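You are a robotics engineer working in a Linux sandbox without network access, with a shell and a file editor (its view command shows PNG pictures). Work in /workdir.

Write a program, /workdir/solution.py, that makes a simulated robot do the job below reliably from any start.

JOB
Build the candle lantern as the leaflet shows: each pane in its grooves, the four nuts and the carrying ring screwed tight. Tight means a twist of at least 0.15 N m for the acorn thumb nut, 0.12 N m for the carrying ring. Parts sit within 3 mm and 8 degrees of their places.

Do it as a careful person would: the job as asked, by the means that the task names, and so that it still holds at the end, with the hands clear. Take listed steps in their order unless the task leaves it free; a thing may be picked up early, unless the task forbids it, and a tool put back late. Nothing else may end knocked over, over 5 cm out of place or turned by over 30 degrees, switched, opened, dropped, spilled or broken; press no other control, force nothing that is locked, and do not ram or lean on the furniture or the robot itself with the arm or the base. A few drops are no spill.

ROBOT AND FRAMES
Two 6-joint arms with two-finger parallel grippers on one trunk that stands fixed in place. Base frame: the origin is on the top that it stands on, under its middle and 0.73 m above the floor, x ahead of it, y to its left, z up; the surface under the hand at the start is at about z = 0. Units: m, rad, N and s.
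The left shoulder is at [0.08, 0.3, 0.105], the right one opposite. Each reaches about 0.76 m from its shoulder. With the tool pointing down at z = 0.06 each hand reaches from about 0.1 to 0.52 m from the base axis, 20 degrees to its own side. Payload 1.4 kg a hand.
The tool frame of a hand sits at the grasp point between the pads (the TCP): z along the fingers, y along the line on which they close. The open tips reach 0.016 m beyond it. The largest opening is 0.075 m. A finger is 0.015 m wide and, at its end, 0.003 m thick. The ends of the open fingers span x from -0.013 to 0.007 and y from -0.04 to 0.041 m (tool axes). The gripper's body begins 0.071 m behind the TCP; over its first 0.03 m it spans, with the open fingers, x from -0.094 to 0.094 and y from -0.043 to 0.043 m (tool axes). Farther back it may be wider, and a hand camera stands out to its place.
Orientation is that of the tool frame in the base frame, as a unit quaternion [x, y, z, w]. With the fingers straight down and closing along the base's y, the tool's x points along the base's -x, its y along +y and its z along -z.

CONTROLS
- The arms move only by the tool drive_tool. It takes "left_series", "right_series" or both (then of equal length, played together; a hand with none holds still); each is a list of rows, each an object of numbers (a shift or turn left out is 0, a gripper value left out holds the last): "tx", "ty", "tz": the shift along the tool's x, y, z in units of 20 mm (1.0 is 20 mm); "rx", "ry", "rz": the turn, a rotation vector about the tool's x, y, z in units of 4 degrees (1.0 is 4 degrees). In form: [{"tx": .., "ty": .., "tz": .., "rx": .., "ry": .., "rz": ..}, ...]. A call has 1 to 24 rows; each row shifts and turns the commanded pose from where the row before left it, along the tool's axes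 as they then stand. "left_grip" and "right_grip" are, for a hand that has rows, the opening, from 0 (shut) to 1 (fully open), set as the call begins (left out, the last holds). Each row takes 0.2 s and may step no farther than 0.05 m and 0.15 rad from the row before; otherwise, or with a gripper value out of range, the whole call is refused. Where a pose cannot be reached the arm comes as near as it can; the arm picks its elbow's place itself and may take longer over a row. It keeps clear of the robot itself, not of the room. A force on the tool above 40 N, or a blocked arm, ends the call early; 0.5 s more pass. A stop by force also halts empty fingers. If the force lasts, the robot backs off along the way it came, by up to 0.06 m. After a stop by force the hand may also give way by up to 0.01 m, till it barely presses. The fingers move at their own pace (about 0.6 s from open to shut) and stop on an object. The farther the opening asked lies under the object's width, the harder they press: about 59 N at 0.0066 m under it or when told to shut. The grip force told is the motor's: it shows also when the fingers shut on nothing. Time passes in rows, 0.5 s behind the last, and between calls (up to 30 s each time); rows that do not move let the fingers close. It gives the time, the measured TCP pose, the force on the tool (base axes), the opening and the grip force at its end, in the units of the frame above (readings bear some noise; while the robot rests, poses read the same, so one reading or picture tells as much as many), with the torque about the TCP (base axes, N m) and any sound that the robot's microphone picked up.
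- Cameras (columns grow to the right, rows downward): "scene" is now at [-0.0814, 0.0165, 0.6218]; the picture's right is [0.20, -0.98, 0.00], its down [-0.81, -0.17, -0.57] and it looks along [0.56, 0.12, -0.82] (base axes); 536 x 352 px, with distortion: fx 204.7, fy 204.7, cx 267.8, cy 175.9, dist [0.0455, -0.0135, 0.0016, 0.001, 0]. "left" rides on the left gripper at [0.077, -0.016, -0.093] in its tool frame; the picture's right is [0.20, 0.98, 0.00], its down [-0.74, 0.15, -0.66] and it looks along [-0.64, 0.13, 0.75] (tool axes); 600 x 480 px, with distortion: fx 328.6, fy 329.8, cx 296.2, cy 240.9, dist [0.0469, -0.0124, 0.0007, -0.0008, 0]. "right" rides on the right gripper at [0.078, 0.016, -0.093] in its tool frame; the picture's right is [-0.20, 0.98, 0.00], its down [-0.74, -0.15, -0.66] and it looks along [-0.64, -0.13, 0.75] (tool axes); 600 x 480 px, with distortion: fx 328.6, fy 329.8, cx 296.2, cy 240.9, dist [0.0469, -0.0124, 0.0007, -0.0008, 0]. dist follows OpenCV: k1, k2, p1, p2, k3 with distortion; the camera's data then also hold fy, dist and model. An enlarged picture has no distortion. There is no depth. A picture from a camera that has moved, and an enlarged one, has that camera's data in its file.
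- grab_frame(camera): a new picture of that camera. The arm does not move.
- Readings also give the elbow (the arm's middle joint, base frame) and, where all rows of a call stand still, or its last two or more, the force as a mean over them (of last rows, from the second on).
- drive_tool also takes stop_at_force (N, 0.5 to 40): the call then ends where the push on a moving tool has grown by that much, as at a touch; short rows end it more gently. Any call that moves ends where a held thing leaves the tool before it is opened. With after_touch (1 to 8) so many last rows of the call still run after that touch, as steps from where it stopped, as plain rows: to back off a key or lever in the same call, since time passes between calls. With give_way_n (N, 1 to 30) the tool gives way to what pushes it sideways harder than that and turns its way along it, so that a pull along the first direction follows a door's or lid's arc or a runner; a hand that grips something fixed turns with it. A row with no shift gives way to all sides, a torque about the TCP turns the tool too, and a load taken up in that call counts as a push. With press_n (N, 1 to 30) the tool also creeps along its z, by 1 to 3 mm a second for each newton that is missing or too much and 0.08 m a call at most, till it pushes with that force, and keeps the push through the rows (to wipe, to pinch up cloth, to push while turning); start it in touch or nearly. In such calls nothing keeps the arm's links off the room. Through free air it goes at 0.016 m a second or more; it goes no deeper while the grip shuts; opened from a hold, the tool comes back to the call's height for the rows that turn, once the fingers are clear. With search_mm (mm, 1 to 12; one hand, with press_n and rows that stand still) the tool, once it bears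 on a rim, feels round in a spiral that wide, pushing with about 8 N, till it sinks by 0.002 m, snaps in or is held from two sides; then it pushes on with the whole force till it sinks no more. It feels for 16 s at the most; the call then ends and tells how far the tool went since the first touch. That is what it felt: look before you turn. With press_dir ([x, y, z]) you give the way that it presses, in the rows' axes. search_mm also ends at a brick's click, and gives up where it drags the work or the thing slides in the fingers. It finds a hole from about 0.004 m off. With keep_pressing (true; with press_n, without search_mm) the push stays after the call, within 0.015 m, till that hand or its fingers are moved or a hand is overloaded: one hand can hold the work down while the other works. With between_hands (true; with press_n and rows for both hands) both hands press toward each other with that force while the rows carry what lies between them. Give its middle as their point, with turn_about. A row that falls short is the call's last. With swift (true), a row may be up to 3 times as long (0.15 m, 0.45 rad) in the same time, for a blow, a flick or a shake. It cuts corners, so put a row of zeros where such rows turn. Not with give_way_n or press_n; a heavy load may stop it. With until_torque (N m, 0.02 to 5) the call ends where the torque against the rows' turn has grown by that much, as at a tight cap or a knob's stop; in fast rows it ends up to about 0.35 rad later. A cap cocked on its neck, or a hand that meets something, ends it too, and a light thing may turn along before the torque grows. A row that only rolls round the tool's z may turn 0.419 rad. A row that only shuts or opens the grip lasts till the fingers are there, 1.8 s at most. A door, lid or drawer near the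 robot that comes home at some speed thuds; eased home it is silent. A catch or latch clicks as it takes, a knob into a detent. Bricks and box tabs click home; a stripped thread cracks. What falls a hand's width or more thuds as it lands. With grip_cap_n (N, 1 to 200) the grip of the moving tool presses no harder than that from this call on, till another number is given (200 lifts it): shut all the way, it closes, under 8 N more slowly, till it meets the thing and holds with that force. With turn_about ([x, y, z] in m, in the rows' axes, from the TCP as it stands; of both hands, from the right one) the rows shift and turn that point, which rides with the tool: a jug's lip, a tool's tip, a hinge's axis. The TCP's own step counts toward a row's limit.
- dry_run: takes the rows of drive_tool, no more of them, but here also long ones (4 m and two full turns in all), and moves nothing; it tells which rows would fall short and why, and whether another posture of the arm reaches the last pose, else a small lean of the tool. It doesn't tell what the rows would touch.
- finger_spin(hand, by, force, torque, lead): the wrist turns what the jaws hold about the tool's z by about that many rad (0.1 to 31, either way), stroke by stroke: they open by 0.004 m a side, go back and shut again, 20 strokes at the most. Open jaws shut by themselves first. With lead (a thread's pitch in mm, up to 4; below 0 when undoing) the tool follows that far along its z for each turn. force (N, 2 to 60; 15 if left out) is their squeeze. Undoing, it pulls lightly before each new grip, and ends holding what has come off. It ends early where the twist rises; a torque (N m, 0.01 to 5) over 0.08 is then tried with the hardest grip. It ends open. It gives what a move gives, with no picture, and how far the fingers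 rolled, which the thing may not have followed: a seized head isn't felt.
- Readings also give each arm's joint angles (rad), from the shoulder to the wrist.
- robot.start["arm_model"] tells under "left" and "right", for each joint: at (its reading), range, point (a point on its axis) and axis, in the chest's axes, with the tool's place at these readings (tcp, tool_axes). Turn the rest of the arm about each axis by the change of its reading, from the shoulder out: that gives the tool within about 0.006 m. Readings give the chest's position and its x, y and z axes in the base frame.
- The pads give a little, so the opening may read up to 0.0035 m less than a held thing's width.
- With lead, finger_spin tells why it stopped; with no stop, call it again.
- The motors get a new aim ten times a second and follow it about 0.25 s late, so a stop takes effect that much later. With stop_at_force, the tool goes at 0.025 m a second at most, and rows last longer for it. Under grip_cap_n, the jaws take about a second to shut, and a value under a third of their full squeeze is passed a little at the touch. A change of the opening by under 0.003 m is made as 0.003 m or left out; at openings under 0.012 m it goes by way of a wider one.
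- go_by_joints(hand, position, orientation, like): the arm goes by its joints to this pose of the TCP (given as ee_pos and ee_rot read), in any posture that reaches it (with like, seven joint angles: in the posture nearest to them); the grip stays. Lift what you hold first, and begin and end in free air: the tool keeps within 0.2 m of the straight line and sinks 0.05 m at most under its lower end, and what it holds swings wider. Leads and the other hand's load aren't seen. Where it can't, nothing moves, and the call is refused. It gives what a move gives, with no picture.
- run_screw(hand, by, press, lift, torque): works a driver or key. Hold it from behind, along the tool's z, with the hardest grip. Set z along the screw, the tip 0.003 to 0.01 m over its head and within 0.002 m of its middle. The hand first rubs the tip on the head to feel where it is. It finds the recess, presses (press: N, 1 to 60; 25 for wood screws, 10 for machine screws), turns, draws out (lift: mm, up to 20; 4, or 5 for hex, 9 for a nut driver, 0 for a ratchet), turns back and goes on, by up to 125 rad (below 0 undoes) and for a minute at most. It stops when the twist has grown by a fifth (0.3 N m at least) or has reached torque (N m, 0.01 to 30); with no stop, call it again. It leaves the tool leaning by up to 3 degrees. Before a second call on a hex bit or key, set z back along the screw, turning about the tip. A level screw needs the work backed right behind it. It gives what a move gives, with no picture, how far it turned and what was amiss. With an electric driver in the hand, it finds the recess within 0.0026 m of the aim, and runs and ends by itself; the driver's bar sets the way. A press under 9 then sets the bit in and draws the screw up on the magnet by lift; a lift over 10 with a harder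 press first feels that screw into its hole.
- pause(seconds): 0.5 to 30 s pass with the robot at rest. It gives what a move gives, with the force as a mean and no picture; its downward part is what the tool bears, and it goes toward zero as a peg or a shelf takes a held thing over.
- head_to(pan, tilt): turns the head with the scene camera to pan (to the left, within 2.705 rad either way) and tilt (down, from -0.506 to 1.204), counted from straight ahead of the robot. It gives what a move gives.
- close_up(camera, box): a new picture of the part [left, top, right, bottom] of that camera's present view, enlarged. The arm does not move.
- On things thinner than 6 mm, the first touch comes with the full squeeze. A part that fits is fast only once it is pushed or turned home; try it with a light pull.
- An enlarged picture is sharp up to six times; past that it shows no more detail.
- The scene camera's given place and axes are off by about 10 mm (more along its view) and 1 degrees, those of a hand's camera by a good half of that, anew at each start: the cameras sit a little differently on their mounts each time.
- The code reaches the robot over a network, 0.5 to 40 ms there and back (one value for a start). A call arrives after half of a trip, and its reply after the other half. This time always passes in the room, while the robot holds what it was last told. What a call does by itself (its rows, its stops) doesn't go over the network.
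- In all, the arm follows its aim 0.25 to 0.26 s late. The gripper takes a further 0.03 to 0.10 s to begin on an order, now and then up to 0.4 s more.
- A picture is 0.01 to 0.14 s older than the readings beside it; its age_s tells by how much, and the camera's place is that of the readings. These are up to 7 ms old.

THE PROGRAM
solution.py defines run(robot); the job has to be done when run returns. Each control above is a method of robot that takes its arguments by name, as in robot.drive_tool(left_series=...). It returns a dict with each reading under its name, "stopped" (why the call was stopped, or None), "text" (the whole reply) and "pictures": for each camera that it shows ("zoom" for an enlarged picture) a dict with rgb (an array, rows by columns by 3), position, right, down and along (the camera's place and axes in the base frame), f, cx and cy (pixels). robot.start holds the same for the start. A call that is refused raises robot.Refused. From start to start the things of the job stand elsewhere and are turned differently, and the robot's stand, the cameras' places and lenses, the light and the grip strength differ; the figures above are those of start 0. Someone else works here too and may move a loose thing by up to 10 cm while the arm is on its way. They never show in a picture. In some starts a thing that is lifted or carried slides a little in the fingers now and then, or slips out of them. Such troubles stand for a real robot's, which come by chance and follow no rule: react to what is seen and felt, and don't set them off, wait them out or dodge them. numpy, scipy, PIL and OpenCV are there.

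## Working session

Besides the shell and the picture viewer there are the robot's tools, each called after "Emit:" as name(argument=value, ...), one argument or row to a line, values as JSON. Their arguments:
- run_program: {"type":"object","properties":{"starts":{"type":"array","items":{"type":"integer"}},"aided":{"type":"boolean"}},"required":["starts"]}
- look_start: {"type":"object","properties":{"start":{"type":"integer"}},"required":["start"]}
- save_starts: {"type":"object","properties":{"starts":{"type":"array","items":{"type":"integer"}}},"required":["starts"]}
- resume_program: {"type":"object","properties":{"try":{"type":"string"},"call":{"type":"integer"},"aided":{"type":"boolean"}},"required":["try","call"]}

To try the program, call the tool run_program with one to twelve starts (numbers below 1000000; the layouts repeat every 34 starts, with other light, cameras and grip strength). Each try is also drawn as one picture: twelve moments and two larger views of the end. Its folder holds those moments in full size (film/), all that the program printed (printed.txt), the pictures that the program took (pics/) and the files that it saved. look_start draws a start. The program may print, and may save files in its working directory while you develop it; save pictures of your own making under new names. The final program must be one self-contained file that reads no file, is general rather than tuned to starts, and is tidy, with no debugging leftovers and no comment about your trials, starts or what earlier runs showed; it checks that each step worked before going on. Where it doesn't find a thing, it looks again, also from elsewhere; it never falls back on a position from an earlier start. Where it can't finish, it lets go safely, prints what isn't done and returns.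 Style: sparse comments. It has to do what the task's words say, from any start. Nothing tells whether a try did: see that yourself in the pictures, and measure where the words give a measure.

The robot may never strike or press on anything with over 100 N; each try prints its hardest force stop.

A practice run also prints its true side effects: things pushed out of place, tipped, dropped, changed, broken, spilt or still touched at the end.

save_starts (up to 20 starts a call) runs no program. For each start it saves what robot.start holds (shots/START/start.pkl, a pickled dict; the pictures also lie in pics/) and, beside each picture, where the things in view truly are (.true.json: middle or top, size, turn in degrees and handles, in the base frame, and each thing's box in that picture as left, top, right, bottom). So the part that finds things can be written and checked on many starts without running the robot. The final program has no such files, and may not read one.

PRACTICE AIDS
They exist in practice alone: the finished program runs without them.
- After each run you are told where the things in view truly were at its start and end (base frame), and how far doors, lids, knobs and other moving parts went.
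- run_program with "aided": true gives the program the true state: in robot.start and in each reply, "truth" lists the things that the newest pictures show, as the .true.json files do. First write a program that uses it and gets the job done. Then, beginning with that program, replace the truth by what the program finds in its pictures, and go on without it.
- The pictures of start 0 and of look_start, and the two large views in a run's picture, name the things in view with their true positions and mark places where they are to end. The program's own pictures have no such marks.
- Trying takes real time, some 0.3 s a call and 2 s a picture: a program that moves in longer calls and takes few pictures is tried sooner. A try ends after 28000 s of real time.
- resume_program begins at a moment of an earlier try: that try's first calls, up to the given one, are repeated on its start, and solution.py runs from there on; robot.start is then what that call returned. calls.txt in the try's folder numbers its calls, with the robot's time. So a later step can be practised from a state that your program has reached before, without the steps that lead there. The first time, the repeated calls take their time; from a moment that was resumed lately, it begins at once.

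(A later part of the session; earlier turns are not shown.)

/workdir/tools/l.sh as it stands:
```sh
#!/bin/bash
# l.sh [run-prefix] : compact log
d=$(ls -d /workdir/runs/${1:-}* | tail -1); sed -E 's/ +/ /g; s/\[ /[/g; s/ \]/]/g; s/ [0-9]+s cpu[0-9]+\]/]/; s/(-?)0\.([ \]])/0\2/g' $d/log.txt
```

```bash
cd /workdir && tools/l.sh | tail -n +12 | cut -c1-170 | head -70
```

```text
[12 c205] settle left [2.51 -0.17 -0.69 0.02 0.54 -0.31] [-0.42 -1.4 2.98 -35.17 10.97 -0.49]
[13 c206] settle left [0.69 0.1 0.5 0.04 0.02 0.15] [-2.45 -1.75 3.19 -45.6 13.64 -3.25]
[14 c208] inspect post [0.84, 0.92, 0.0, 0.88] 1.188 [0.38 0.99 -3.83 0.09 0.58 -0.44] [4.2 1.7 1.69 0.35 0.02 -0.44] [-0.3 0.12 0.01 0.01 -0.07 -0.08]
[15 c211] inspect post [0.85, 0.93, 0.93, 0.0, 0.9, 0.91] 0.276 [2.66 1.05 -2.13 0.33 0.73 -0.32] [2.9 1.74 0.75 0.14 -0.11 -0.18] [-0.28 0.04 0. 0.02 -0.09 -0.05]
[16 c211] miss [-0.38 5.52 149.21 0.44 0.73 -0.2]
[17 c212] settle left [0.3 -0.15 1.44 0.1 -0.28 0.29] [-2.45 -1.75 3.19 -45.6 13.64 -3.25]
[18 c215] inspect post [0.84, 0.92, 0.93, 0.0, 0.9, 0.91] 0.258 [0.3 -0.03 0.2 0.12 0.12 0.03] [0.91 0.34 0.27 0.01 0.02 0.08] [0.16 0.17 0. -0.01 -0.05 -0.02]
[19 c215] miss [-1.61 -1.64 151.79 -0.29 -0.08 -0.39]
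[20 c216] settle left [0.45 0.14 1.4 0.18 -0.02 0.3] [-2.45 -1.75 3.19 -45.6 13.64 -3.25]
[21 c219] inspect post [0.91, 0.94, 0.94, 0.0, 0.9, 0.91] 0.205 [-0.05 0.05 0.13 -0.06 0.02 -0.07] [-0.05 -0.12 0.24 0.04 0.01 -0.07] [0.13 -0.21 0. 0.06 -0.02 0.04]
[22 c219] miss [-2.49 -1.79 143.66 -0.12 0.04 -0.26]
[23 c220] settle left [0.63 0.02 1.59 0.02 0.06 0.13] [-2.45 -1.75 3.19 -45.6 13.64 -3.25]
[24 c223] inspect post [0.89, 0.94, 0.94, 0.0, 0.91, 0.91] 0.205 [-0. 0.03 -0.01 0.01 0. -0.03] [-0.18 -0.3 0.25 -0.01 0. -0.01] [0.12 -0.08 0. 0.05 -0.01 -0.01]
[25 c223] miss [-2.55 -1.76 143.48 -0.1 0.03 -0.17]
[26 c224] settle left [0.53 0.11 1.98 -0.01 0.06 0.14] [-2.45 -1.75 3.19 -45.6 13.64 -3.25]
[27 c225] settle left [0.17 -0.09 0.91 -0.1 -0.15 0.18] [-0.43 -2.36 0.27 -41.56 15.43 -3.15]
[28 c228] inspect post [0.88, 0.94, 0.94, 0.0, 0.91, 0.91] 0.203 [-0.03 0.01 0.03 0.03 0. 0.02] [-0.14 -0.33 0.17 0.03 -0.01 -0.02] [0.04 -0.03 0. 0.04 -0.01 0.01]
[29 c228] miss [-2.47 -1.4 143.99 -0.2 -0.05 -0.1]
[30 c229] settle left [-0.26 0.27 0.12 -0.03 -0.01 0.21] [-0.43 -2.36 0.27 -41.56 15.43 -3.15]
[31 c230] lowered 132.0 [1.27 -4.69 137.53 -1.23 -0.22 -0.18] [0.7 -0.3 4.9] None
[32 c231] lowered 145.0 [-0.29 -1.66 145.87 -0.51 0.17 -0.21] [-1.7 1.8 -5.7] None
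[33 c232] settle left [-1.91 0.09 -0.56 0.27 -0.51 -0.02] [-0.43 -2.36 0.27 -41.56 15.43 -3.15]
[34 c233] settle left [1.49 0.99 0.55 -0.15 -0.04 0.18] [-3.6 -3.14 3.41 -39.39 5.51 -1.92]
[35 c234] settle left [0.87 0.07 0.92 -0.14 0.04 0.36] [-4.86 -1.48 -2.2 -34.72 5.68 -3.93]
[36 c237] inspect post [0.9, 0.88, 0.94, 0.0, 0.9, 0.92] 0.221 [0.1 -0.04 -0.23 0.24 0.74 -0.19] [0.32 1.02 -0.73 0.01 0.05 -0.] [-0.13 0.3 0. 0. -0.01 -0.03]
[37 c237] miss [-0.6 2.08 143.69 0.72 0.11 -0.23]
[38 c238] settle left [1.45 -0.49 0.47 0.04 0.39 0.09] [-4.86 -1.48 -2.2 -34.72 5.68 -3.93]
[39 c239] settle left [0.79 0.31 0.01 -0.04 0.33 0.13] [-3.55 -1.92 -2.67 -37.41 8.13 -6.22]
[40 c242] inspect post [0.88, 0.94, 0.94, 0.0, 0.91, 0.91] 0.204 [-0.1 0. 0.11 -0. 0.14 -0.02] [-0.25 0. 0.3 0.01 -0.01 -0.03] [0.11 -0.04 0. 0.02 -0.01 0.01]
[41 c242] miss [-2.08 0.5 143.9 0.36 0.04 -0.03]
[42 c242] settle left [-0.1 -1.98 0.24 0.05 0.36 -0.02] [-3.55 -1.92 -2.67 -37.41 8.13 -6.22]
[43 c243] settle left [0.44 1.87 0.34 -0.06 0.07 -0.25] [0.87 0.66 -3.05 -41.72 12.52 -5.1]
[44 c244] settle left [-0.51 1.47 -0.2 0.05 -0.04 -0.21] [-1.41 -2.36 -1.1 -42.22 11.66 -4.95]
[45 c248] inspect post [0.9, 0.94, 0.94, 0.0, 0.91, 0.91] 0.205 [0.04 -0.01 -0.03 -0.02 0. -0.02] [0.17 0.07 -0.2 -0.03 -0. 0.02] [-0.02 0.03 0. 0.04 0.01 0.]
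[46 c248] miss [-1.95 -0.83 145.2 -0.13 0.28 0.06]
[47 c249] settle left [-0.06 -0.5 -0.16 0.13 0.09 -0.26] [-3.88 -5.65 3.23 -44.34 9.26 -4.99]
[48 c250] lowered 132.0 [1.67 -4.19 137.62 -1.27 -0.75 -0.05] [-0.4 -0.3 3.8] None
[49 c251] lowered 145.0 [-0.21 -1.18 144.62 -0.33 -0.16 0.09] [-1.1 1.8 -5.5] None
[50 c252] settle left [-0.85 -0.54 0.06 -0.13 -0.28 0.15] [-3.88 -5.65 3.23 -44.34 9.26 -4.99]
[51 c255] inspect post [0.9, 0.94, 0.93, 0.0, 0.9, 0.92] 0.204 [0.07 -0.01 -0.07 0.02 0. 0.] [0.1 0.37 -0.09 -0.01 -0.01 -0.01] [-0.01 0.09 0.01 0.02 -0. -0.]
[52 c255] miss [-2.23 -1.49 145.78 -0.48 -0.06 0.03]
[53 c255] settle left [-1.73 -2.35 -0.49 -0.06 -0.47 0.04] [-3.88 -5.65 3.23 -44.34 9.26 -4.99]
[54 c256] settle left [1.5 1.74 0.45 -0.19 0.08 0.] [2.08 3.78 -4.53 -34.23 11.08 4.83]
[55 c257] settle left [0.31 0.63 0.61 -0.11 0.08 0.15] [-1.23 3. -8.71 -30.53 11.89 2.11]
[56 c260] inspect post [0.87, 0.94, 0.92, 0.0, 0.92, 0.92] 0.203 [-0.04 0.03 -0. -0. 0. -0.04] [-0.14 0.08 0.1 0.01 0.01 -0.02] [0.05 -0.01 0. 0.02 0. 0.]
[57 c260] miss [-1.15 -0.66 144.21 -0.03 -0.08 0.02]
[58 c260] settle left [-0.52 -1.32 0.4 -0.06 -0.03 0.06] [-1.23 3. -8.71 -30.53 11.89 2.11]
[59 c261] settle left [0.17 1.67 0.01 -0. 0.05 -0.03] [1.29 5.45 -11.23 -28.31 14.11 3.86]
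[60 c262] settle left [0.3 0.8 0.39 0.17 0.08 -0.04] [-1.03 2.53 -8.28 -30.07 12.67 1.8]
[61 c265] inspect post [0.9, 0.94, 0.94, 0.0, 0.89, 0.92] 0.204 [-0.05 -0.02 0.1 -0.02 0.03 0.01] [-0.09 -0.64 0.18 0.03 -0.02 -0.04] [0.05 -0.08 0. 0.02 0. 0.01]
[62 c265] miss [-2.65 -0.78 144.46 -0.02 0.3 -0.22]
[63 c266] settle left [0.01 0.13 0.25 0.33 0.24 -0.12] [-1.03 2.53 -8.28 -30.07 12.67 1.8]
[64 c267] settle left [-0.2 -0.37 0.2 0.33 0.24 -0.12] [-1.55 -1.85 -2.5 -36.21 10.64 -0.22]
[65 c268] settle left [1.33 -0.55 -0.35 0.07 -0.06 0.11] [-1.38 -5.59 3.16 -42.48 9.1 -1.62]
[66 c269] settle left [0.16 -0.37 -0.41 0.03 -0.16 0.23] [-2.31 -2.59 -1.92 -40.6 7.58 -3.36]
[67 c270] lowered 132.0 [2.9 -4.2 137.55 -1.15 -0.86 -0.15] [1.7 -1.6 4.3] None
[68 c271] lowered 145.0 [0.53 -1.03 145.96 -0.38 -0.32 -0.08] [-2. 1.3 -7.4] None
[69 c272] settle left [-0.87 -0.24 0.23 -0. -0.27 0.34] [-2.31 -2.59 -1.92 -40.6 7.58 -3.36]
[70 c275] inspect post [0.87, 0.94, 0.94, 0.0, 0.9, 0.92] 0.203 [0.1 -0.02 -0.04 -0.01 0.02 -0.01] [0.27 0.32 -0.14 -0.02 -0. -0.01] [-0.05 0.14 0.01 0. 0. -0.01]
[71 c275] miss [-1.4 -1.35 145.39 -0.33 -0.13 -0.19]
[72 c276] settle left [-1.04 0.5 -0.39 -0.03 -0.25 0.33] [-2.31 -2.59 -1.92 -40.6 7.58 -3.36]
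[73 c277] settle left [-0.19 0.38 -0.91 0.04 0.01 -0.08] [-2.98 -2.13 -1.46 -39. 6.17 -5.36]
[74 c280] inspect post [0.88, 0.94, 0.93, 0.0, 0.93, 0.93] 0.208 [-0.08 0.01 0.01 -0.03 -0.01 0.] [-0.18 -0.37 0.01 0. -0. -0.] [0.02 -0.06 0. 0.01 0. 0.]
[75 c280] miss [-2.69 -0. 145.85 -0.01 0.22 -0.08]
[76 c280] settle left [-1.56 -2.23 -1.01 0.19 -0.01 -0.14] [-2.98 -2.13 -1.46 -39. 6.17 -5.36]
[77 c281] settle left [1.4 1.82 0.13 -0.06 0.23 -0.23] [-1.17 -1.79 4.95 -46.68 4.45 -2.65]
[78 c282] settle left [1. 0.37 0.5 -0.27 0.02 0.08] [-5.48 -6.12 7.05 -50.09 3.92 -4.9]
[79 c285] inspect post [0.87, 0.94, 0.94, 0.0, 0.91, 0.92] 0.199 [0.1 0.02 -0.09 0.02 -0.01 -0.05] [0.23 0.73 -0.18 -0.01 0.01 -0.01] [-0.08 0.2 0.01 -0.01 -0.01 -0.01]
[80 c285] miss [-0.29 0.04 143.75 -0.05 -0.09 0.16]
[81 c286] settle left [0.11 -0.17 0.55 -0.26 -0.05 0.18] [-5.48 -6.12 7.05 -50.09 3.92 -4.9]
```

```bash
cd /workdir && wc -l src/*.py dev/*.py && cat src/10_geom.py src/20_shapes.py
```

```text
   140 src/10_geom.py
   227 src/20_shapes.py
   268 src/30_vision.py
    38 src/35_kin.py
   274 src/40_arm.py
   169 src/50_detect.py
   227 src/60_bench.py
   245 src/70_handle.py
    99 src/75_fit.py
    33 src/80_job.py
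     4 dev/b1.py
    23 dev/b2.py
    23 dev/b3.py
    21 dev/c1.py
    33 dev/c2.py
    33 dev/c3.py
    18 dev/c4.py
     7 dev/c5.py
    35 dev/c6.py
    26 dev/d0.py
    21 dev/d1.py
    13 dev/d2.py
     8 dev/d3.py
    36 dev/e1.py
    17 dev/e2.py
    17 dev/e3.py
    10 dev/f1.py
    56 dev/f2.py
    62 dev/log.py
    23 dev/p1.py
    39 dev/p2.py
    10 dev/p3.py
    19 dev/p4.py
    17 dev/p5.py
    18 dev/r1.py
     6 dev/r2.py
     7 dev/r3.py
     8 dev/r4.py
    25 dev/t1.py
    18 dev/t2.py
    51 dev/util.py
  2424 total
"""Builds the candle lantern: socket, candle, posts, panes, roof, nuts, ring.

Every part has a shape model whose outline is fitted to the pictures. The arms
are calibrated against the lantern base, and each part is lined up by sight
before it is lowered into its place.
"""
import functools
import itertools
import os

os.environ.setdefault("OMP_NUM_THREADS", "1")
os.environ.setdefault("OPENBLAS_NUM_THREADS", "1")

import cv2
import numpy as np
from scipy.spatial import ConvexHull
from scipy.spatial.distance import cdist
from scipy.spatial.transform import Rotation

cv2.setNumThreads(1)
PI = np.pi
DEG = PI / 180
MM = 0.001
X, Y, Z = 0, 1, 2


class Trouble(Exception):
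    """A step did not work out."""


# ---------------------------------------------------------------- geometry

def turn(axis, angle):
    angle = np.asarray(angle, float)
    T = np.zeros(angle.shape + (4, 4))
    i, j = (axis + 1) % 3, (axis + 2) % 3
    T[..., axis, axis] = T[..., 3, 3] = 1
    T[..., i, i] = T[..., j, j] = np.cos(angle)
    T[..., j, i] = np.sin(angle)
    T[..., i, j] = -T[..., j, i]
    return T


def shift(x=0.0, y=0.0, z=0.0):
    v = np.stack(np.broadcast_arrays(x, y, z), -1)
    T = np.tile(np.eye(4), v.shape[:-1] + (1, 1))
    T[..., :3, 3] = v
    return T


def inv(T):
    out = np.zeros_like(T)
    out[..., :3, :3] = np.swapaxes(T[..., :3, :3], -1, -2)
    out[..., :3, 3:] = -out[..., :3, :3] @ T[..., :3, 3:]
    out[..., 3, 3] = 1
    return out


def apply(T, points):
    return np.asarray(points) @ np.swapaxes(T[..., :3, :3], -1, -2) + (T[..., None, :3, 3] if T.ndim > 2 else T[:3, 3])


def from_twist(x):
    x = np.asarray(x, float)
    T = shift(x[..., 0], x[..., 1], x[..., 2])
    T[..., :3, :3] = Rotation.from_rotvec(x[..., 3:].reshape(-1, 3)).as_matrix().reshape(x.shape[:-1] + (3, 3))
    return T


def to_twist(T):
    turns = Rotation.from_matrix(T[..., :3, :3].reshape(-1, 3, 3)).as_rotvec()
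    return np.concatenate([T[..., :3, 3], turns.reshape(T.shape[:-2] + (3,))], -1)


def between(A, B, t):
    """Poses on the straight way from A to B."""
    return A @ from_twist(np.multiply.outer(t, to_twist(inv(A) @ B)))


def flat(x, y, yaw=0.0, z=0.0):
    return shift(x, y, z) @ turn(Z, yaw)


def yaw_of(T):
    return np.arctan2(T[..., 1, 0], T[..., 0, 0])


def lean_of(T):
    return np.arccos(np.clip(T[..., 2, 2], -1, 1))


def wrap(angle, period=2 * PI):
    return (angle + period / 2) % period - period / 2


def norm(v):
    return np.sqrt(np.sum(np.square(v), -1))


def unit(v):
    return v / (norm(v)[..., None] + 1e-12)


def grid(*axes):
    return [a.ravel() for a in np.meshgrid(*axes, indexing="ij")]


def degrees(first, last, step):
    return np.arange(first, last + step / 2, step) * DEG


def spread(x, y, z, rx, ry, rz):
    """Standard deviations of a pose, given in mm and degrees."""
    return np.array([x * MM, y * MM, z * MM, rx * DEG, ry * DEG, rz * DEG])


def tool(heading, tilt):
    """Fingers tilted from straight down toward the heading, closing level."""
    return turn(Z, heading) @ turn(Y, PI - np.asarray(tilt))


class Frame:
    def __init__(self, name, T=None, parent=None, shape=None):
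        self.name, self.parent, self.shape = name, parent, shape
        self.T = np.eye(4) if T is None else T

    @property
    def pose(self):
        return self.T if self.parent is None else self.parent.pose @ self.T

    def put(self, pose):
        self.T = pose if self.parent is None else inv(self.parent.pose) @ pose

    def attach(self, parent):
        pose = self.pose
        self.parent = parent
        self.put(pose)

    def under(self, frame):
        return self is frame or (self.parent is not None and self.parent.under(frame))
# ------------------------------------------------------------------ shapes

NOTHING, DARK, BRASS, COPPER, STEEL, SILVER, WAX, AMBER, WOOD, PAPER = range(10)
MAX_PLANES = 14
FAR = 0.025

ROD_AT, ROD_TOP, FLOOR, RIM = 0.052, 0.157, 0.018, 0.022
POST_HALF, POST_LENGTH = 0.01, 0.125
PANE_HALF, PANE_HEIGHT = 0.0465, 0.123
ROOF_PLATE, ROOF_CAP, STUD_TOP = 0.003, 0.061, 0.073
CUP_FLOOR, CUP_TOP, PEG_TOP = 0.02, 0.036, 0.028
HOOP_AT, HOOP_RADIUS, HOOP_HALF = 0.036, 0.021, 0.0045
SLOTS = [shift(0, y, 0.006) for y in (-0.063, -0.021, 0.021, 0.063)]
CORNERS = turn(Z, degrees(0, 270, 90)) @ shift(-ROD_AT, -ROD_AT)
SIDES = turn(Z, degrees(0, 270, 90)) @ shift(0, -ROD_AT)


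class Shape:
    """Convex solids, the edges that can form their outline, and surface points."""

    def __init__(self, spacing=0.004):
        self.spacing = spacing
        self.edges = np.zeros((0, 13))
        self.cones = []
        self.planes = np.zeros((0, MAX_PLANES, 4))
        self.stuff = np.zeros(0, int)
        self.hulls = []
        self.cloud = np.zeros((0, 3))

    def solid(self, corners, stuff, outline=True, cloud=True):
        corners = np.asarray(corners, float)
        hull = ConvexHull(corners)
        planes = hull.equations[np.unique(hull.equations.round(5) + 0.0, axis=0, return_index=True)[1]]
        self.planes = np.r_[self.planes, [planes[np.arange(MAX_PLANES) % len(planes)]]]
        self.stuff = np.r_[self.stuff, stuff]
        self.hulls.append(corners)
        for i, j in zip(*np.nonzero(hull.neighbors > np.arange(len(hull.simplices))[:, None])):
            n1, n2 = hull.equations[i, :3], hull.equations[hull.neighbors[i, j], :3]
            if outline and n1 @ n2 < 0.999:
                self.line(*corners[np.delete(hull.simplices[i], j)], n1, n2, stuff)
        for a, b, c in corners[hull.simplices] if cloud else ():
            a, b, c = min(((a, b, c), (b, c, a), (c, a, b)), key=lambda p: -norm(p[1] - p[2]))
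            s, t = grid(*(np.linspace(0, 1, int(norm(p - a) / 0.011) + 2) for p in (b, c)))
            self.cloud = np.r_[self.cloud, (a + np.outer(s, b - a) + np.outer(t, c - a))[s + t < 1.001]]
        self.cloud = np.unique(self.cloud.round(4), axis=0)
        return self

    def box(self, xs, ys, zs, stuff, **options):
        return self.solid(list(itertools.product(xs, ys, zs)), stuff, **options)

    def line(self, a, b, n1, n2, stuff):
        count = max(2, int(norm(b - a) / self.spacing))
        t = (np.arange(count) + 0.5) / count
        rest = np.tile(np.r_[unit(b - a), n1, n2, stuff], (count, 1))
        self.edges = np.r_[self.edges, np.c_[a + np.outer(t, b - a), rest]]

    def lathe(self, profile, stuff, T=np.eye(4), outline=True, hollow=False):
        """A turned body; the profile is (radius, height) in mm, with the material on its left."""
        p = np.array(profile, float) * MM
        step = np.diff(p, axis=0)
        normal = unit(np.c_[step[:, 1], -step[:, 0]])

        def circle(r, z, count):
            a = 2 * PI * np.arange(count) / count
            return np.c_[r * np.cos(a), r * np.sin(a), np.full(count, z)]

        for (r0, z0), (r1, z1), n in zip(p, p[1:], normal):
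            if z1 > z0 and not hollow:
                self.solid(apply(T, np.r_[circle(r0, z0, 12), circle(r1, z1, 12)]), stuff, False, False)
            if z1 > z0 and outline:
                self.cones.append((T, r0, z0, r1, z1, n, stuff))
            for t in np.linspace(0, 1, int(np.hypot(r1 - r0, z1 - z0) / 0.008) + 2)[1:]:
                r = r0 + t * (r1 - r0)
                self.cloud = np.r_[self.cloud, apply(T, circle(r, z0 + t * (z1 - z0), int(r * 700) + 3))]
        for (r, z), n1, n2 in zip(p[1:], normal, normal[1:]):
            if outline and n1[0] * n2[1] - n1[1] * n2[0] > 0:
                count = max(12, int(2 * PI * r / self.spacing))
                parts = [np.cross([0, 0, 1], circle(1, 0, count)), circle(*n1, count), circle(*n2, count)]
                rows = [apply(T, circle(r, z, count))] + [v @ T[:3, :3].T for v in parts] + [np.full(count, stuff)]
                self.edges = np.r_[self.edges, np.column_stack(rows)]
        return self

    def outline(self, eye):
        """Rows of point, tangent, outward direction and material, as seen from the eye."""
        e = self.edges
        facing = [np.sum((eye - e[:, :3]) * e[:, k:k + 3], 1) > 0 for k in (6, 9)]
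        e = e[facing[0] != facing[1]]
        rows = [np.c_[e[:, :6], e[:, 6:9] + e[:, 9:12], e[:, 12]]]
        for T, r0, z0, r1, z1, n, stuff in self.cones:
            x, y, z = T[:3, :3].T @ (eye - T[:3, 3])
            cosine = (n[0] * r0 + n[1] * (z0 - z)) / (n[0] * np.hypot(x, y) + 1e-9)
            count = int(np.hypot(r1 - r0, z1 - z0) / self.spacing + 0.6)
            if abs(cosine) < 1 and count:
                t = np.tile((np.arange(count) + 0.5) / count, 2)
                a = np.arctan2(y, x) + np.repeat([-1, 1], count) * np.arccos(cosine)
                r, c, s, one = r0 + t * (r1 - r0), np.cos(a), np.sin(a), np.ones(2 * count)
                along = unit(np.c_[(r1 - r0) * c, (r1 - r0) * s, (z1 - z0) * one])
                out = np.c_[n[0] * c, n[0] * s, n[1] * one]
                point = apply(T, np.c_[r * c, r * s, z0 + t * (z1 - z0)])
                rows.append(np.c_[point, along @ T[:3, :3].T, out @ T[:3, :3].T, stuff * one])
        return np.vstack(rows)

    def corners(self):
        points = np.vstack(self.hulls)
        return points[ConvexHull(points).vertices]

    def core(self):
        """The middle of the largest solid of the main material."""
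        main = [hull for hull, stuff in zip(self.hulls, self.stuff) if stuff == self.stuff[0]]
        return max(main, key=lambda hull: ConvexHull(hull).volume).mean(0)

    def field(self):
        low, high = self.corners.min(0) - FAR - 0.003, self.corners.max(0) + FAR + 0.003
        cell = (np.prod(high - low) / 4e5) ** (1 / 3)
        x, y, z = np.meshgrid(*(np.arange(a, b + cell, cell, np.float32) for a, b in zip(low, high)),
                              indexing="ij", sparse=True)
        values = FAR
        for planes in self.planes.astype(np.float32):
            heights = (a * x + b * y + (c * z + d) for a, b, c, d in np.unique(planes, axis=0))
            values = np.minimum(values, functools.reduce(np.maximum, heights))
        return low, cell, values.astype(np.float16)

    def distance(self, points):
        low, cell, values = self.field
        index = np.clip(np.rint((points - low) / cell).astype(np.int32), 0, np.array(values.shape, np.int32) - 1)
        return values[index[..., 0], index[..., 1], index[..., 2]].astype(float)

    def nearest(self, poses, points):
        """For each pose of the shape, its distance from the points, up to FAR."""
        centre = (self.corners.min(0) + self.corners.max(0)) / 2
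        radius = norm(self.corners - centre).max() + FAR
        out = np.full(len(poses), FAR)
        for first in range(0, len(poses), 150):
            T = poses[first:first + 150]
            centres = T[:, :3, :3] @ centre + T[:, :3, 3]
            near = points[np.all((points > centres.min(0) - radius) & (points < centres.max(0) + radius), 1)]
            i, j = np.nonzero(cdist(centres, near, "sqeuclidean") < radius ** 2)
            if len(i):
                local = np.einsum("kji,kj->ki", T[i, :3, :3], near[j] - T[i, :3, 3])
                starts = np.flatnonzero(np.diff(i, prepend=-1))
                out[first + i[starts]] = np.minimum.reduceat(self.distance(local), starts)
        return out


def base_shape():
    s = Shape(0.005).box((-0.0658, 0.0658), (-0.0658, 0.0658), (0.01, RIM), DARK)
    s.lathe([(4, 18), (4, 26), (2.8, 28), (0, 28)], DARK, outline=False)
    for T in CORNERS:
        s.spacing = 0.008
        s.lathe([(2.75, 18), (2.75, 144)], STEEL, T)
        s.spacing = 0.002
        s.lathe([(2.95, 144), (2.95, 155.8), (1.75, 157), (0, 157)], SILVER, T)
    return s


def roof_shape():
    s = Shape().box((-0.066, 0.066), (-0.066, 0.066), (0, ROOF_PLATE), COPPER)
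    s.lathe([(49, 3), (17.2, 36), (17.2, 58), (20, 58), (20, 61), (0, 61)], COPPER)
    s.spacing = 0.002
    return s.lathe([(2.8, 61), (2.8, 72), (1.8, 73), (0, 73)], SILVER)


def ring_shape():
    s = Shape(0.002).lathe([(0, 0), (13, 0), (13, 12), (7, 18), (0, 18)], DARK)
    hoop = shift(z=HOOP_AT) @ turn(X, PI / 2)
    s.lathe([(18, -4.5), (21, -4.5), (21, 4.5), (15.5, 4.5), (15.5, -4.5), (18, -4.5)], DARK, hoop, hollow=True)
    for k in range(8):
        corners = [(r * np.cos(a), r * np.sin(a), z) for r in (0.016, 0.021) for a in (k * PI / 4, (k + 1) * PI / 4)
                   for z in (-HOOP_HALF, HOOP_HALF)]
        s.solid(apply(hoop, corners), DARK, False, False)
    return s


def finger_shape(side):
    """The pad lies at y = 0. Each level gives z, the x of the two edges and the thickness."""
    levels = np.array([(16, 4.8, -5.8, 2.3), (14, 5.7, -7.8, 2.6), (6, 5.9, -15.3, 3.9), (-12, 6.1, -28.6, 6.8),
                       (-24, 6.3, -36.6, 11.4), (-55, 6.3, -90, 28), (-71, 6.3, -95, 28)]) * MM
    s = Shape(0.0015)
    for pair in zip(levels, levels[1:]):
        s.solid([(x, side * (y + 0.00033), z) for z, *xs, thick in pair for x in xs for y in (0, thick)], DARK)
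    z, lengthwise = s.edges[:, 2], abs(s.edges[:, 5]) > 0.3
    s.edges = s.edges[(lengthwise | (z > 0.0159)) & (z > -0.023)]
    return s


def plain(*boxes):
    s = Shape()
    for box in boxes:
        s.box(*(np.array(box).reshape(3, 2) * MM), DARK, outline=False)
    return s


def strut(s, a, b, half):
    corners = [np.add(end, d) for end in (a, b) for d in itertools.product((-half, half), repeat=3)]
    return s.solid(corners, DARK, outline=False)


def hand_shape(side):
    s = plain((-94, 7, -43, 43, -90, -71), (-94, -70, -20, 20, -110, -90))
    s.lathe([(30, -196), (30, -90)], DARK, shift(-0.044), outline=False)
    camera = 0.083, -0.017 * side, -0.104
    return strut(strut(s, camera, camera, 0.016), (-0.02, 0, -0.118), (0.07, -0.015 * side, -0.108), 0.005)


FINGERS = {side: finger_shape(side) for side in (1, -1)}
HANDS = {side: hand_shape(side) for side in (1, -1)}
ARM_LINKS = {1: plain((-32, 32, -38, 38, -32, 298)),
             2: plain((-90, -30, -36, 36, -20, 277), (-60, 34, -48, 48, -34, 34)),
             3: plain((-35, 35, -40, 40, -35, 40), (-90, 40, -35, 35, 40, 108))}
PEDESTAL = plain((-45, 50, -48, 48, -105, 35), (-38, 38, -112, 112, -105, -100))
MAST = strut(Shape(), (-0.012, 0, 0.01), (-0.13, 0, 0.62), 0.04)
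SHAPES = {
    "base": base_shape(),
    "socket": Shape(0.002).lathe([(0, 0), (13, 0), (13, 17), (27, 17), (27, 20), (21, 20), (21, 36), (0, 36)], BRASS),
    "candle": Shape(0.003).lathe([(0, 0), (15.6, 0), (17.4, 2), (17.4, 62), (15.6, 64), (0, 64)], WAX)
    .lathe([(1, 64), (1, 72)], DARK, outline=False),
    "post": Shape(0.003).box((-POST_HALF, POST_HALF), (-POST_HALF, POST_HALF), (0, POST_LENGTH), DARK),
    "pane": Shape().box((-PANE_HALF, PANE_HALF), (-0.0015, 0.0015), (0, PANE_HEIGHT), AMBER),
    "rack": Shape(0.006).box((-0.06, 0.06), (-0.085, 0.085), (0, 0.03), WOOD),
    "roof": roof_shape(),
    "nut": Shape(0.0012).lathe([(0, 0), (9.05, 0), (9.05, 5), (11.05, 7), (11.05, 19.3), (6.1, 26), (2.5, 28.7),
                                (0, 29)], BRASS),
    "ring": ring_shape(),
}
```

```bash
cd /workdir && cat src/30_vision.py
```

```text
# ------------------------------------------------------------------ vision

# Which way brightness and warmth change when leaving a material for the background.
CONTRAST = np.zeros((10, 3))
CONTRAST[DARK] = 1, 0, 0
CONTRAST[[BRASS, COPPER, AMBER]] = 0, -1, 0
CONTRAST[[STEEL, SILVER]] = 0, 1, 0


class View:
    """A picture and the frame of the camera that took it."""

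    def __init__(self, picture, frame):
        self.frame, self.rgb = frame, picture["rgb"]
        self.size = np.array(self.rgb.shape[1::-1])
        self.f = np.array([picture["f"], picture.get("fy", picture["f"])])
        self.centre = np.array([picture["cx"], picture["cy"]])
        self.dist = np.array(picture.get("dist", np.zeros(5)), float)
        self.told = shift(*picture["position"])
        axes = np.column_stack([picture[k] for k in ("right", "down", "along")])
        self.told[:3, :3] = Rotation.from_matrix(axes).as_matrix()
        r, g, b = np.moveaxis(cv2.GaussianBlur(self.rgb.astype(np.float32) ** 2, (0, 0), 0.7), 2, 0)
        self.tones = np.dstack([(r + g + b) / 3, r - b, (r + b) / 2 - g])

    def pixel(self, local):
        p = local[..., :2] / np.maximum(local[..., 2:], 1e-3)
        k1, k2, p1, p2, _ = self.dist
        x, y = p[..., 0], p[..., 1]
        r2 = np.minimum(x * x + y * y, 3)
        scale = 1 + k1 * r2 + k2 * r2 * r2
        return np.stack([x * scale + 2 * p1 * x * y + p2 * (r2 + 2 * x * x),
                         y * scale + 2 * p2 * x * y + p1 * (r2 + 2 * y * y)], -1) * self.f + self.centre

    def project(self, points):
        return self.pixel(apply(inv(self.frame.pose), points))

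    def inside(self, uv, border=3):
        return np.all((uv > border) & (uv < self.size - 1 - border), -1)

    def on_level(self, uv, z):
        """Where the rays through these pixels meet the height z."""
        matrix = np.array([[self.f[0], 0, self.centre[0]], [0, self.f[1], self.centre[1]], [0, 0, 1]])
        p = cv2.undistortPoints(np.asarray(uv, float).reshape(-1, 1, 2), matrix, self.dist)[:, 0]
        T = self.frame.pose
        ray = np.c_[p, np.ones(len(p))] @ T[:3, :3].T
        return T[:3, 3] + ray * ((z - T[2, 3]) / np.minimum(ray[:, 2], -1e-3))[:, None]

    def sample(self, uv, image=None):
        image = self.tones if image is None else image
        rows = uv.reshape(-1, uv.shape[-2], 2).astype(np.float32)
        parts = [cv2.remap(image, rows[k:k + 30000], None, cv2.INTER_LINEAR, borderMode=cv2.BORDER_REPLICATE)
                 for k in range(0, len(rows), 30000)]
        return np.concatenate(parts).reshape(uv.shape[:-1] + image.shape[2:])


class Solids:
    """The convex solids of some frames, for casting rays."""

    def __init__(self, frames, wider=(), clear=AMBER):
        planes, stuff = [np.zeros((0, MAX_PLANES, 4))], [np.zeros(0, int)]
        for f in frames:
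            planes.append(f.shape.planes @ inv(f.pose) - [0, 0, 0, 0.0015 * (f in wider)])
            stuff.append(f.shape.stuff)
        self.planes, self.stuff = np.concatenate(planes).astype(np.float32), np.concatenate(stuff)
        self.planes, self.stuff = self.planes[self.stuff != clear], self.stuff[self.stuff != clear]

    def cast(self, eye, points):
        """Distance to the first solid on each ray through the points, and its material."""
        if not len(self.planes) or not len(points):
            return np.full(len(points), np.inf), np.zeros(len(points), int)
        planes = self.planes.transpose(1, 0, 2)
        height = (planes[..., :3] @ eye.astype(np.float32) + planes[..., 3])[..., None]
        slope = planes[..., :3] @ unit(points - eye).T.astype(np.float32)
        slope[slope == 0] = 1e-9
        t = -height / slope
        enter, leave = np.where(slope < 0, t, -1).max(0), np.where(slope > 0, t, 9).min(0)
        enter = np.where((enter < leave) & (enter > 0.02), enter, np.inf)
        first = enter.min(0)
        return first, np.where(np.isfinite(first), self.stuff[enter.argmin(0)], NOTHING)


def visible_outline(body, eye, solids, margin=0.0012):
    """The body's outline rows that nothing hides, with the contrast that each should show."""
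    T = body.pose
    rows = body.shape.outline(apply(inv(T), eye))
    points = apply(T, rows[:, :3])
    across = unit(np.cross(rows[:, 3:6] @ T[:3, :3].T, points - eye))
    across *= np.sign(np.sum(across * (rows[:, 6:9] @ T[:3, :3].T), 1))[:, None]
    depth, stuff = norm(points - eye), rows[:, 9].astype(int)
    inner, front = solids.cast(eye, points - 0.3 * margin * across)
    outer, behind = solids.cast(eye, points + margin * across)
    free = ((inner > depth - 0.001) | ((front == stuff) & (inner > depth - 0.012))) & (outer > depth - 0.001)
    contrast = np.where((behind == DARK)[:, None], [-1, 0, 0], CONTRAST[stuff])
    contrast[(behind > DARK) & (stuff != DARK)] = 0
    keep = free & (behind != stuff)
    return rows[keep], contrast[keep]


class Trace:
    """The outline of one body in one view, and where the picture shows it."""

    def __init__(self, view, body, solids):
        self.view, self.body = view, body
        self.rows, self.contrast = visible_outline(body, view.frame.pose[:3, 3], solids)
        self.project()
        keep = view.inside(self.uv, 4) & (self.depth > 0.03)
        self.rows, self.contrast = self.rows[keep], self.contrast[keep]
        self.project()

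    def project(self):
        view, T = self.view, self.body.pose
        self.points = apply(T, self.rows[:, :3])
        camera = view.frame.pose
        local = apply(inv(camera), self.points)
        R = camera[:3, :3].T @ T[:3, :3]
        self.uv, self.depth = view.pixel(local), local[:, 2]
        self.along = unit(view.pixel(local + 1e-4 * self.rows[:, 3:6] @ R.T) - self.uv)
        self.across = self.along[:, ::-1] * [-1, 1]
        outward = view.pixel(local + 1e-4 * self.rows[:, 6:9] @ R.T) - self.uv
        self.across *= np.where(np.sum(self.across * outward, 1) < 0, -1, 1)[:, None]
        n = self.across * view.f / np.maximum(local[:, 2:], 1e-3)
        self.slope = np.c_[n, -np.sum(n * local[:, :2], 1) / np.maximum(self.depth, 1e-3)] @ camera[:3, :3].T
        self.sigma = np.hypot(0.4, 0.12 * MM * norm(self.slope))

    def jacobian(self, frames):
        """Pixels across the outline for each twist of each frame."""
        blocks = []
        for f in frames:
            T = f.pose
            a = self.slope @ T[:3, :3] * (self.body.under(f) - self.view.frame.under(f))
            blocks.append(np.c_[a, np.cross(apply(inv(T), self.points), a)])
        return np.hstack(blocks)

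    def strength(self, offsets, one_edge=False):
        """Edge strength from 0 to 1 at these evenly spaced offsets across the outline."""
        step = offsets[..., 1:2] - offsets[..., :1]
        reach = np.maximum(0.9, step)[..., None] * self.across[:, None]
        uv = self.uv[:, None] + offsets[..., None] * self.across[:, None]
        side = (1 + self.sigma)[:, None, None] * self.along[:, None]
        outer, inner = (sum(self.view.sample(uv + k * side + r) for k in (-1, 0, 1)) / 3 for r in (reach, -reach))
        change, mean = outer - inner, (outer + inner) / 2
        if one_edge:
            mean = mean.mean(1, keepdims=True)
        level = mean[..., :1] + 900
        change[..., 1:] = 70 / level * (change[..., 1:] - change[..., :1] * mean[..., 1:] / level)
        change[..., :1] *= 8 / level ** 0.75
        size = norm(change) * np.where(np.sum(change * self.contrast[:, None], 2) < 0, 0.2, 1)
        return size ** 2 / (size ** 2 + 14 ** 2), size

    def match(self, middle, width):
        """Finds the nearest strong edge within width sigmas of the middle."""
        t = np.linspace(-1, 1, 2 * int(2.5 * width) + 3)
        offsets = np.reshape(middle, (-1, 1)) + (width + 1) * self.sigma[:, None] * t
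        sure, size = self.strength(offsets, one_edge=True)
        peak = (size[:, 1:-1] >= size[:, :-2]) & (size[:, 1:-1] > size[:, 2:])
        k = np.argmax(peak * size[:, 1:-1] * np.exp(-1.2 * t[1:-1] ** 2), 1)
        i = np.arange(len(k))
        a, b, c = (size[i, k + j] for j in range(3))
        fine = np.clip(0.5 * (a - c) / np.minimum(a - 2 * b + c, -1e-6), -0.5, 0.5)
        offset = offsets[i, k + 1] + fine * (offsets[:, 1] - offsets[:, 0])
        self.found = self.uv + offset[:, None] * self.across
        self.sure = sure[i, k + 1] * peak[i, k]

    def miss(self):
        return np.sum((self.found - self.uv) * self.across, 1) / self.sigma

    def weight(self, width):
        share = min(1, 30 / max(1, self.sure.sum()))
        return share * self.sure / (1 + (self.miss() / width) ** 2) ** 2

    def agreement(self):
        return (self.sure > 0.3) & (abs(self.miss()) < 2.5)


def rough_offsets(traces, frames, sigmas):
    """Searches the uncertain poses for the one whose outline lies best on the picture's edges."""
    J = np.vstack([t.jacobian(frames) for t in traces]) * sigmas
    U, S, _ = np.linalg.svd(J, full_matrices=False)
    modes = (U * S)[:, :6]
    reach = min(3 * np.percentile(norm(modes), 80) + 3, 150)
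    offsets = np.linspace(-reach, reach, int(min(2 * reach, 100)) + 1)
    step = offsets[1] - offsets[0]
    table = np.vstack([t.strength(np.tile(offsets, (len(t.uv), 1)))[0] for t in traces]).astype(np.float32)
    table -= 0.7 * cv2.blur(table, (15, 1))
    rng = np.random.default_rng(0)
    use = rng.permutation(len(table))[:160]
    best, scale = np.zeros((1, modes.shape[1])), 1.1
    for count, keep in ((900, 10), (60, 6), (70, 4), (70, 2), (90, 1)):
        x = (best[:, None] + scale * rng.normal(size=(len(best), count, modes.shape[1]))).reshape(-1, modes.shape[1])
        x = np.r_[best, x]
        blur = max(0.6, 0.2 * scale * np.median(norm(modes)) / step)
        smooth = np.pad(cv2.GaussianBlur(table[use], (0, 1), blur), ((0, 0), (1, 1)))
        index = np.clip(np.rint((x @ modes[use].T + reach) / step) + 1, 0, len(offsets) + 1).astype(int)
        score = smooth[np.arange(len(use)), index].mean(1)
        score -= 0.012 * abs(score.max()) * np.sum(x * x, 1)
        best, scale = x[np.argsort(-score)[:keep]], scale * 0.42
    return np.split(modes @ best[0], np.cumsum([len(t.uv) for t in traces])[:-1])


class Fit:
    """Moves the free frames so that the bodies' outlines match the views.

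    groups: lists of bodies that are searched for together; free: {frame: standard deviations}.
    """

    def __init__(self, views, groups, free, others=(), search=True):
        self.frames = list(free)
        self.sigmas = np.concatenate([free[f] for f in self.frames])
        self.before = [f.T for f in self.frames]
        bodies = [b for g in groups for b in g]
        blockers = [f for f in others if f not in bodies]
        self.x = np.zeros(len(self.sigmas))
        self.covariance = np.diag(self.sigmas ** 2)
        for round_, width in enumerate((4, 4, 3, 2.5, 2.5)):
            if round_ in (0, 2):
                solids = Solids(bodies + blockers, blockers)
                self.traces = [t for t in (Trace(v, b, solids) for v in views for b in bodies) if len(t.uv) > 3]
            middles = {}
            if search and round_ == 0:
                for view, group in itertools.product(views, groups):
                    some = [t for t in self.traces if t.view is view and t.body in group]
                    if sum(len(t.uv) for t in some) > 12:
                        middles.update(zip(some, rough_offsets(some, self.frames, self.sigmas)))
            for t in self.traces:
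                t.match(middles.get(t, 0), width)
            for tolerance in (30, 8, 3) if middles else (width, 2):
                self.solve(tolerance)

    def solve(self, tolerance):
        A, b = np.eye(len(self.x)), -self.x
        for t in self.traces:
            J = t.jacobian(self.frames) * self.sigmas / t.sigma[:, None]
            weighted = J.T * t.weight(tolerance)
            A, b = A + weighted @ J, b + weighted @ t.miss()
        self.x = self.x + np.linalg.solve(A, b)
        self.covariance = np.linalg.inv(A) * np.outer(self.sigmas, self.sigmas)
        for f, T, twist in zip(self.frames, self.before, (self.x * self.sigmas).reshape(-1, 6)):
            f.T = T @ from_twist(twist)
        for t in self.traces:
            t.project()

    def undo(self, *frames):
        for f, T in zip(self.frames, self.before):
            if f in frames or not frames:
                f.T = T

    def quality(self, *bodies, view=None):
        """The share of the expected outline that the pictures show."""
        hits = [t.agreement() for t in self.traces if t.body in bodies and view in (None, t.view)]
        return sum(h.sum() for h in hits) / (sum(map(len, hits)) + 4)

    def doubt(self, body, other, point):
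        """The level direction in which a point of the body is least certain relative to the other, and by how much."""
        blocks = []
        for f in self.frames:
            a = f.pose[:2, :3] * (body.under(f) - other.under(f))
            blocks.append(np.c_[a, np.cross(apply(inv(f.pose), point), a)])
        values, vectors = np.linalg.eigh(np.hstack(blocks) @ self.covariance @ np.hstack(blocks).T)
        return np.sqrt(values[1]), np.r_[vectors[:, 1], 0]

    def information(self, view, *bodies):
        """What the view tells about the pose of its camera relative to the bodies."""
        A = np.zeros((6, 6))
        for t in self.traces:
            if t.view is view and t.body in bodies:
                J = t.jacobian([view.frame]) / t.sigma[:, None]
                A += J.T * t.weight(2) @ J
        return A
```

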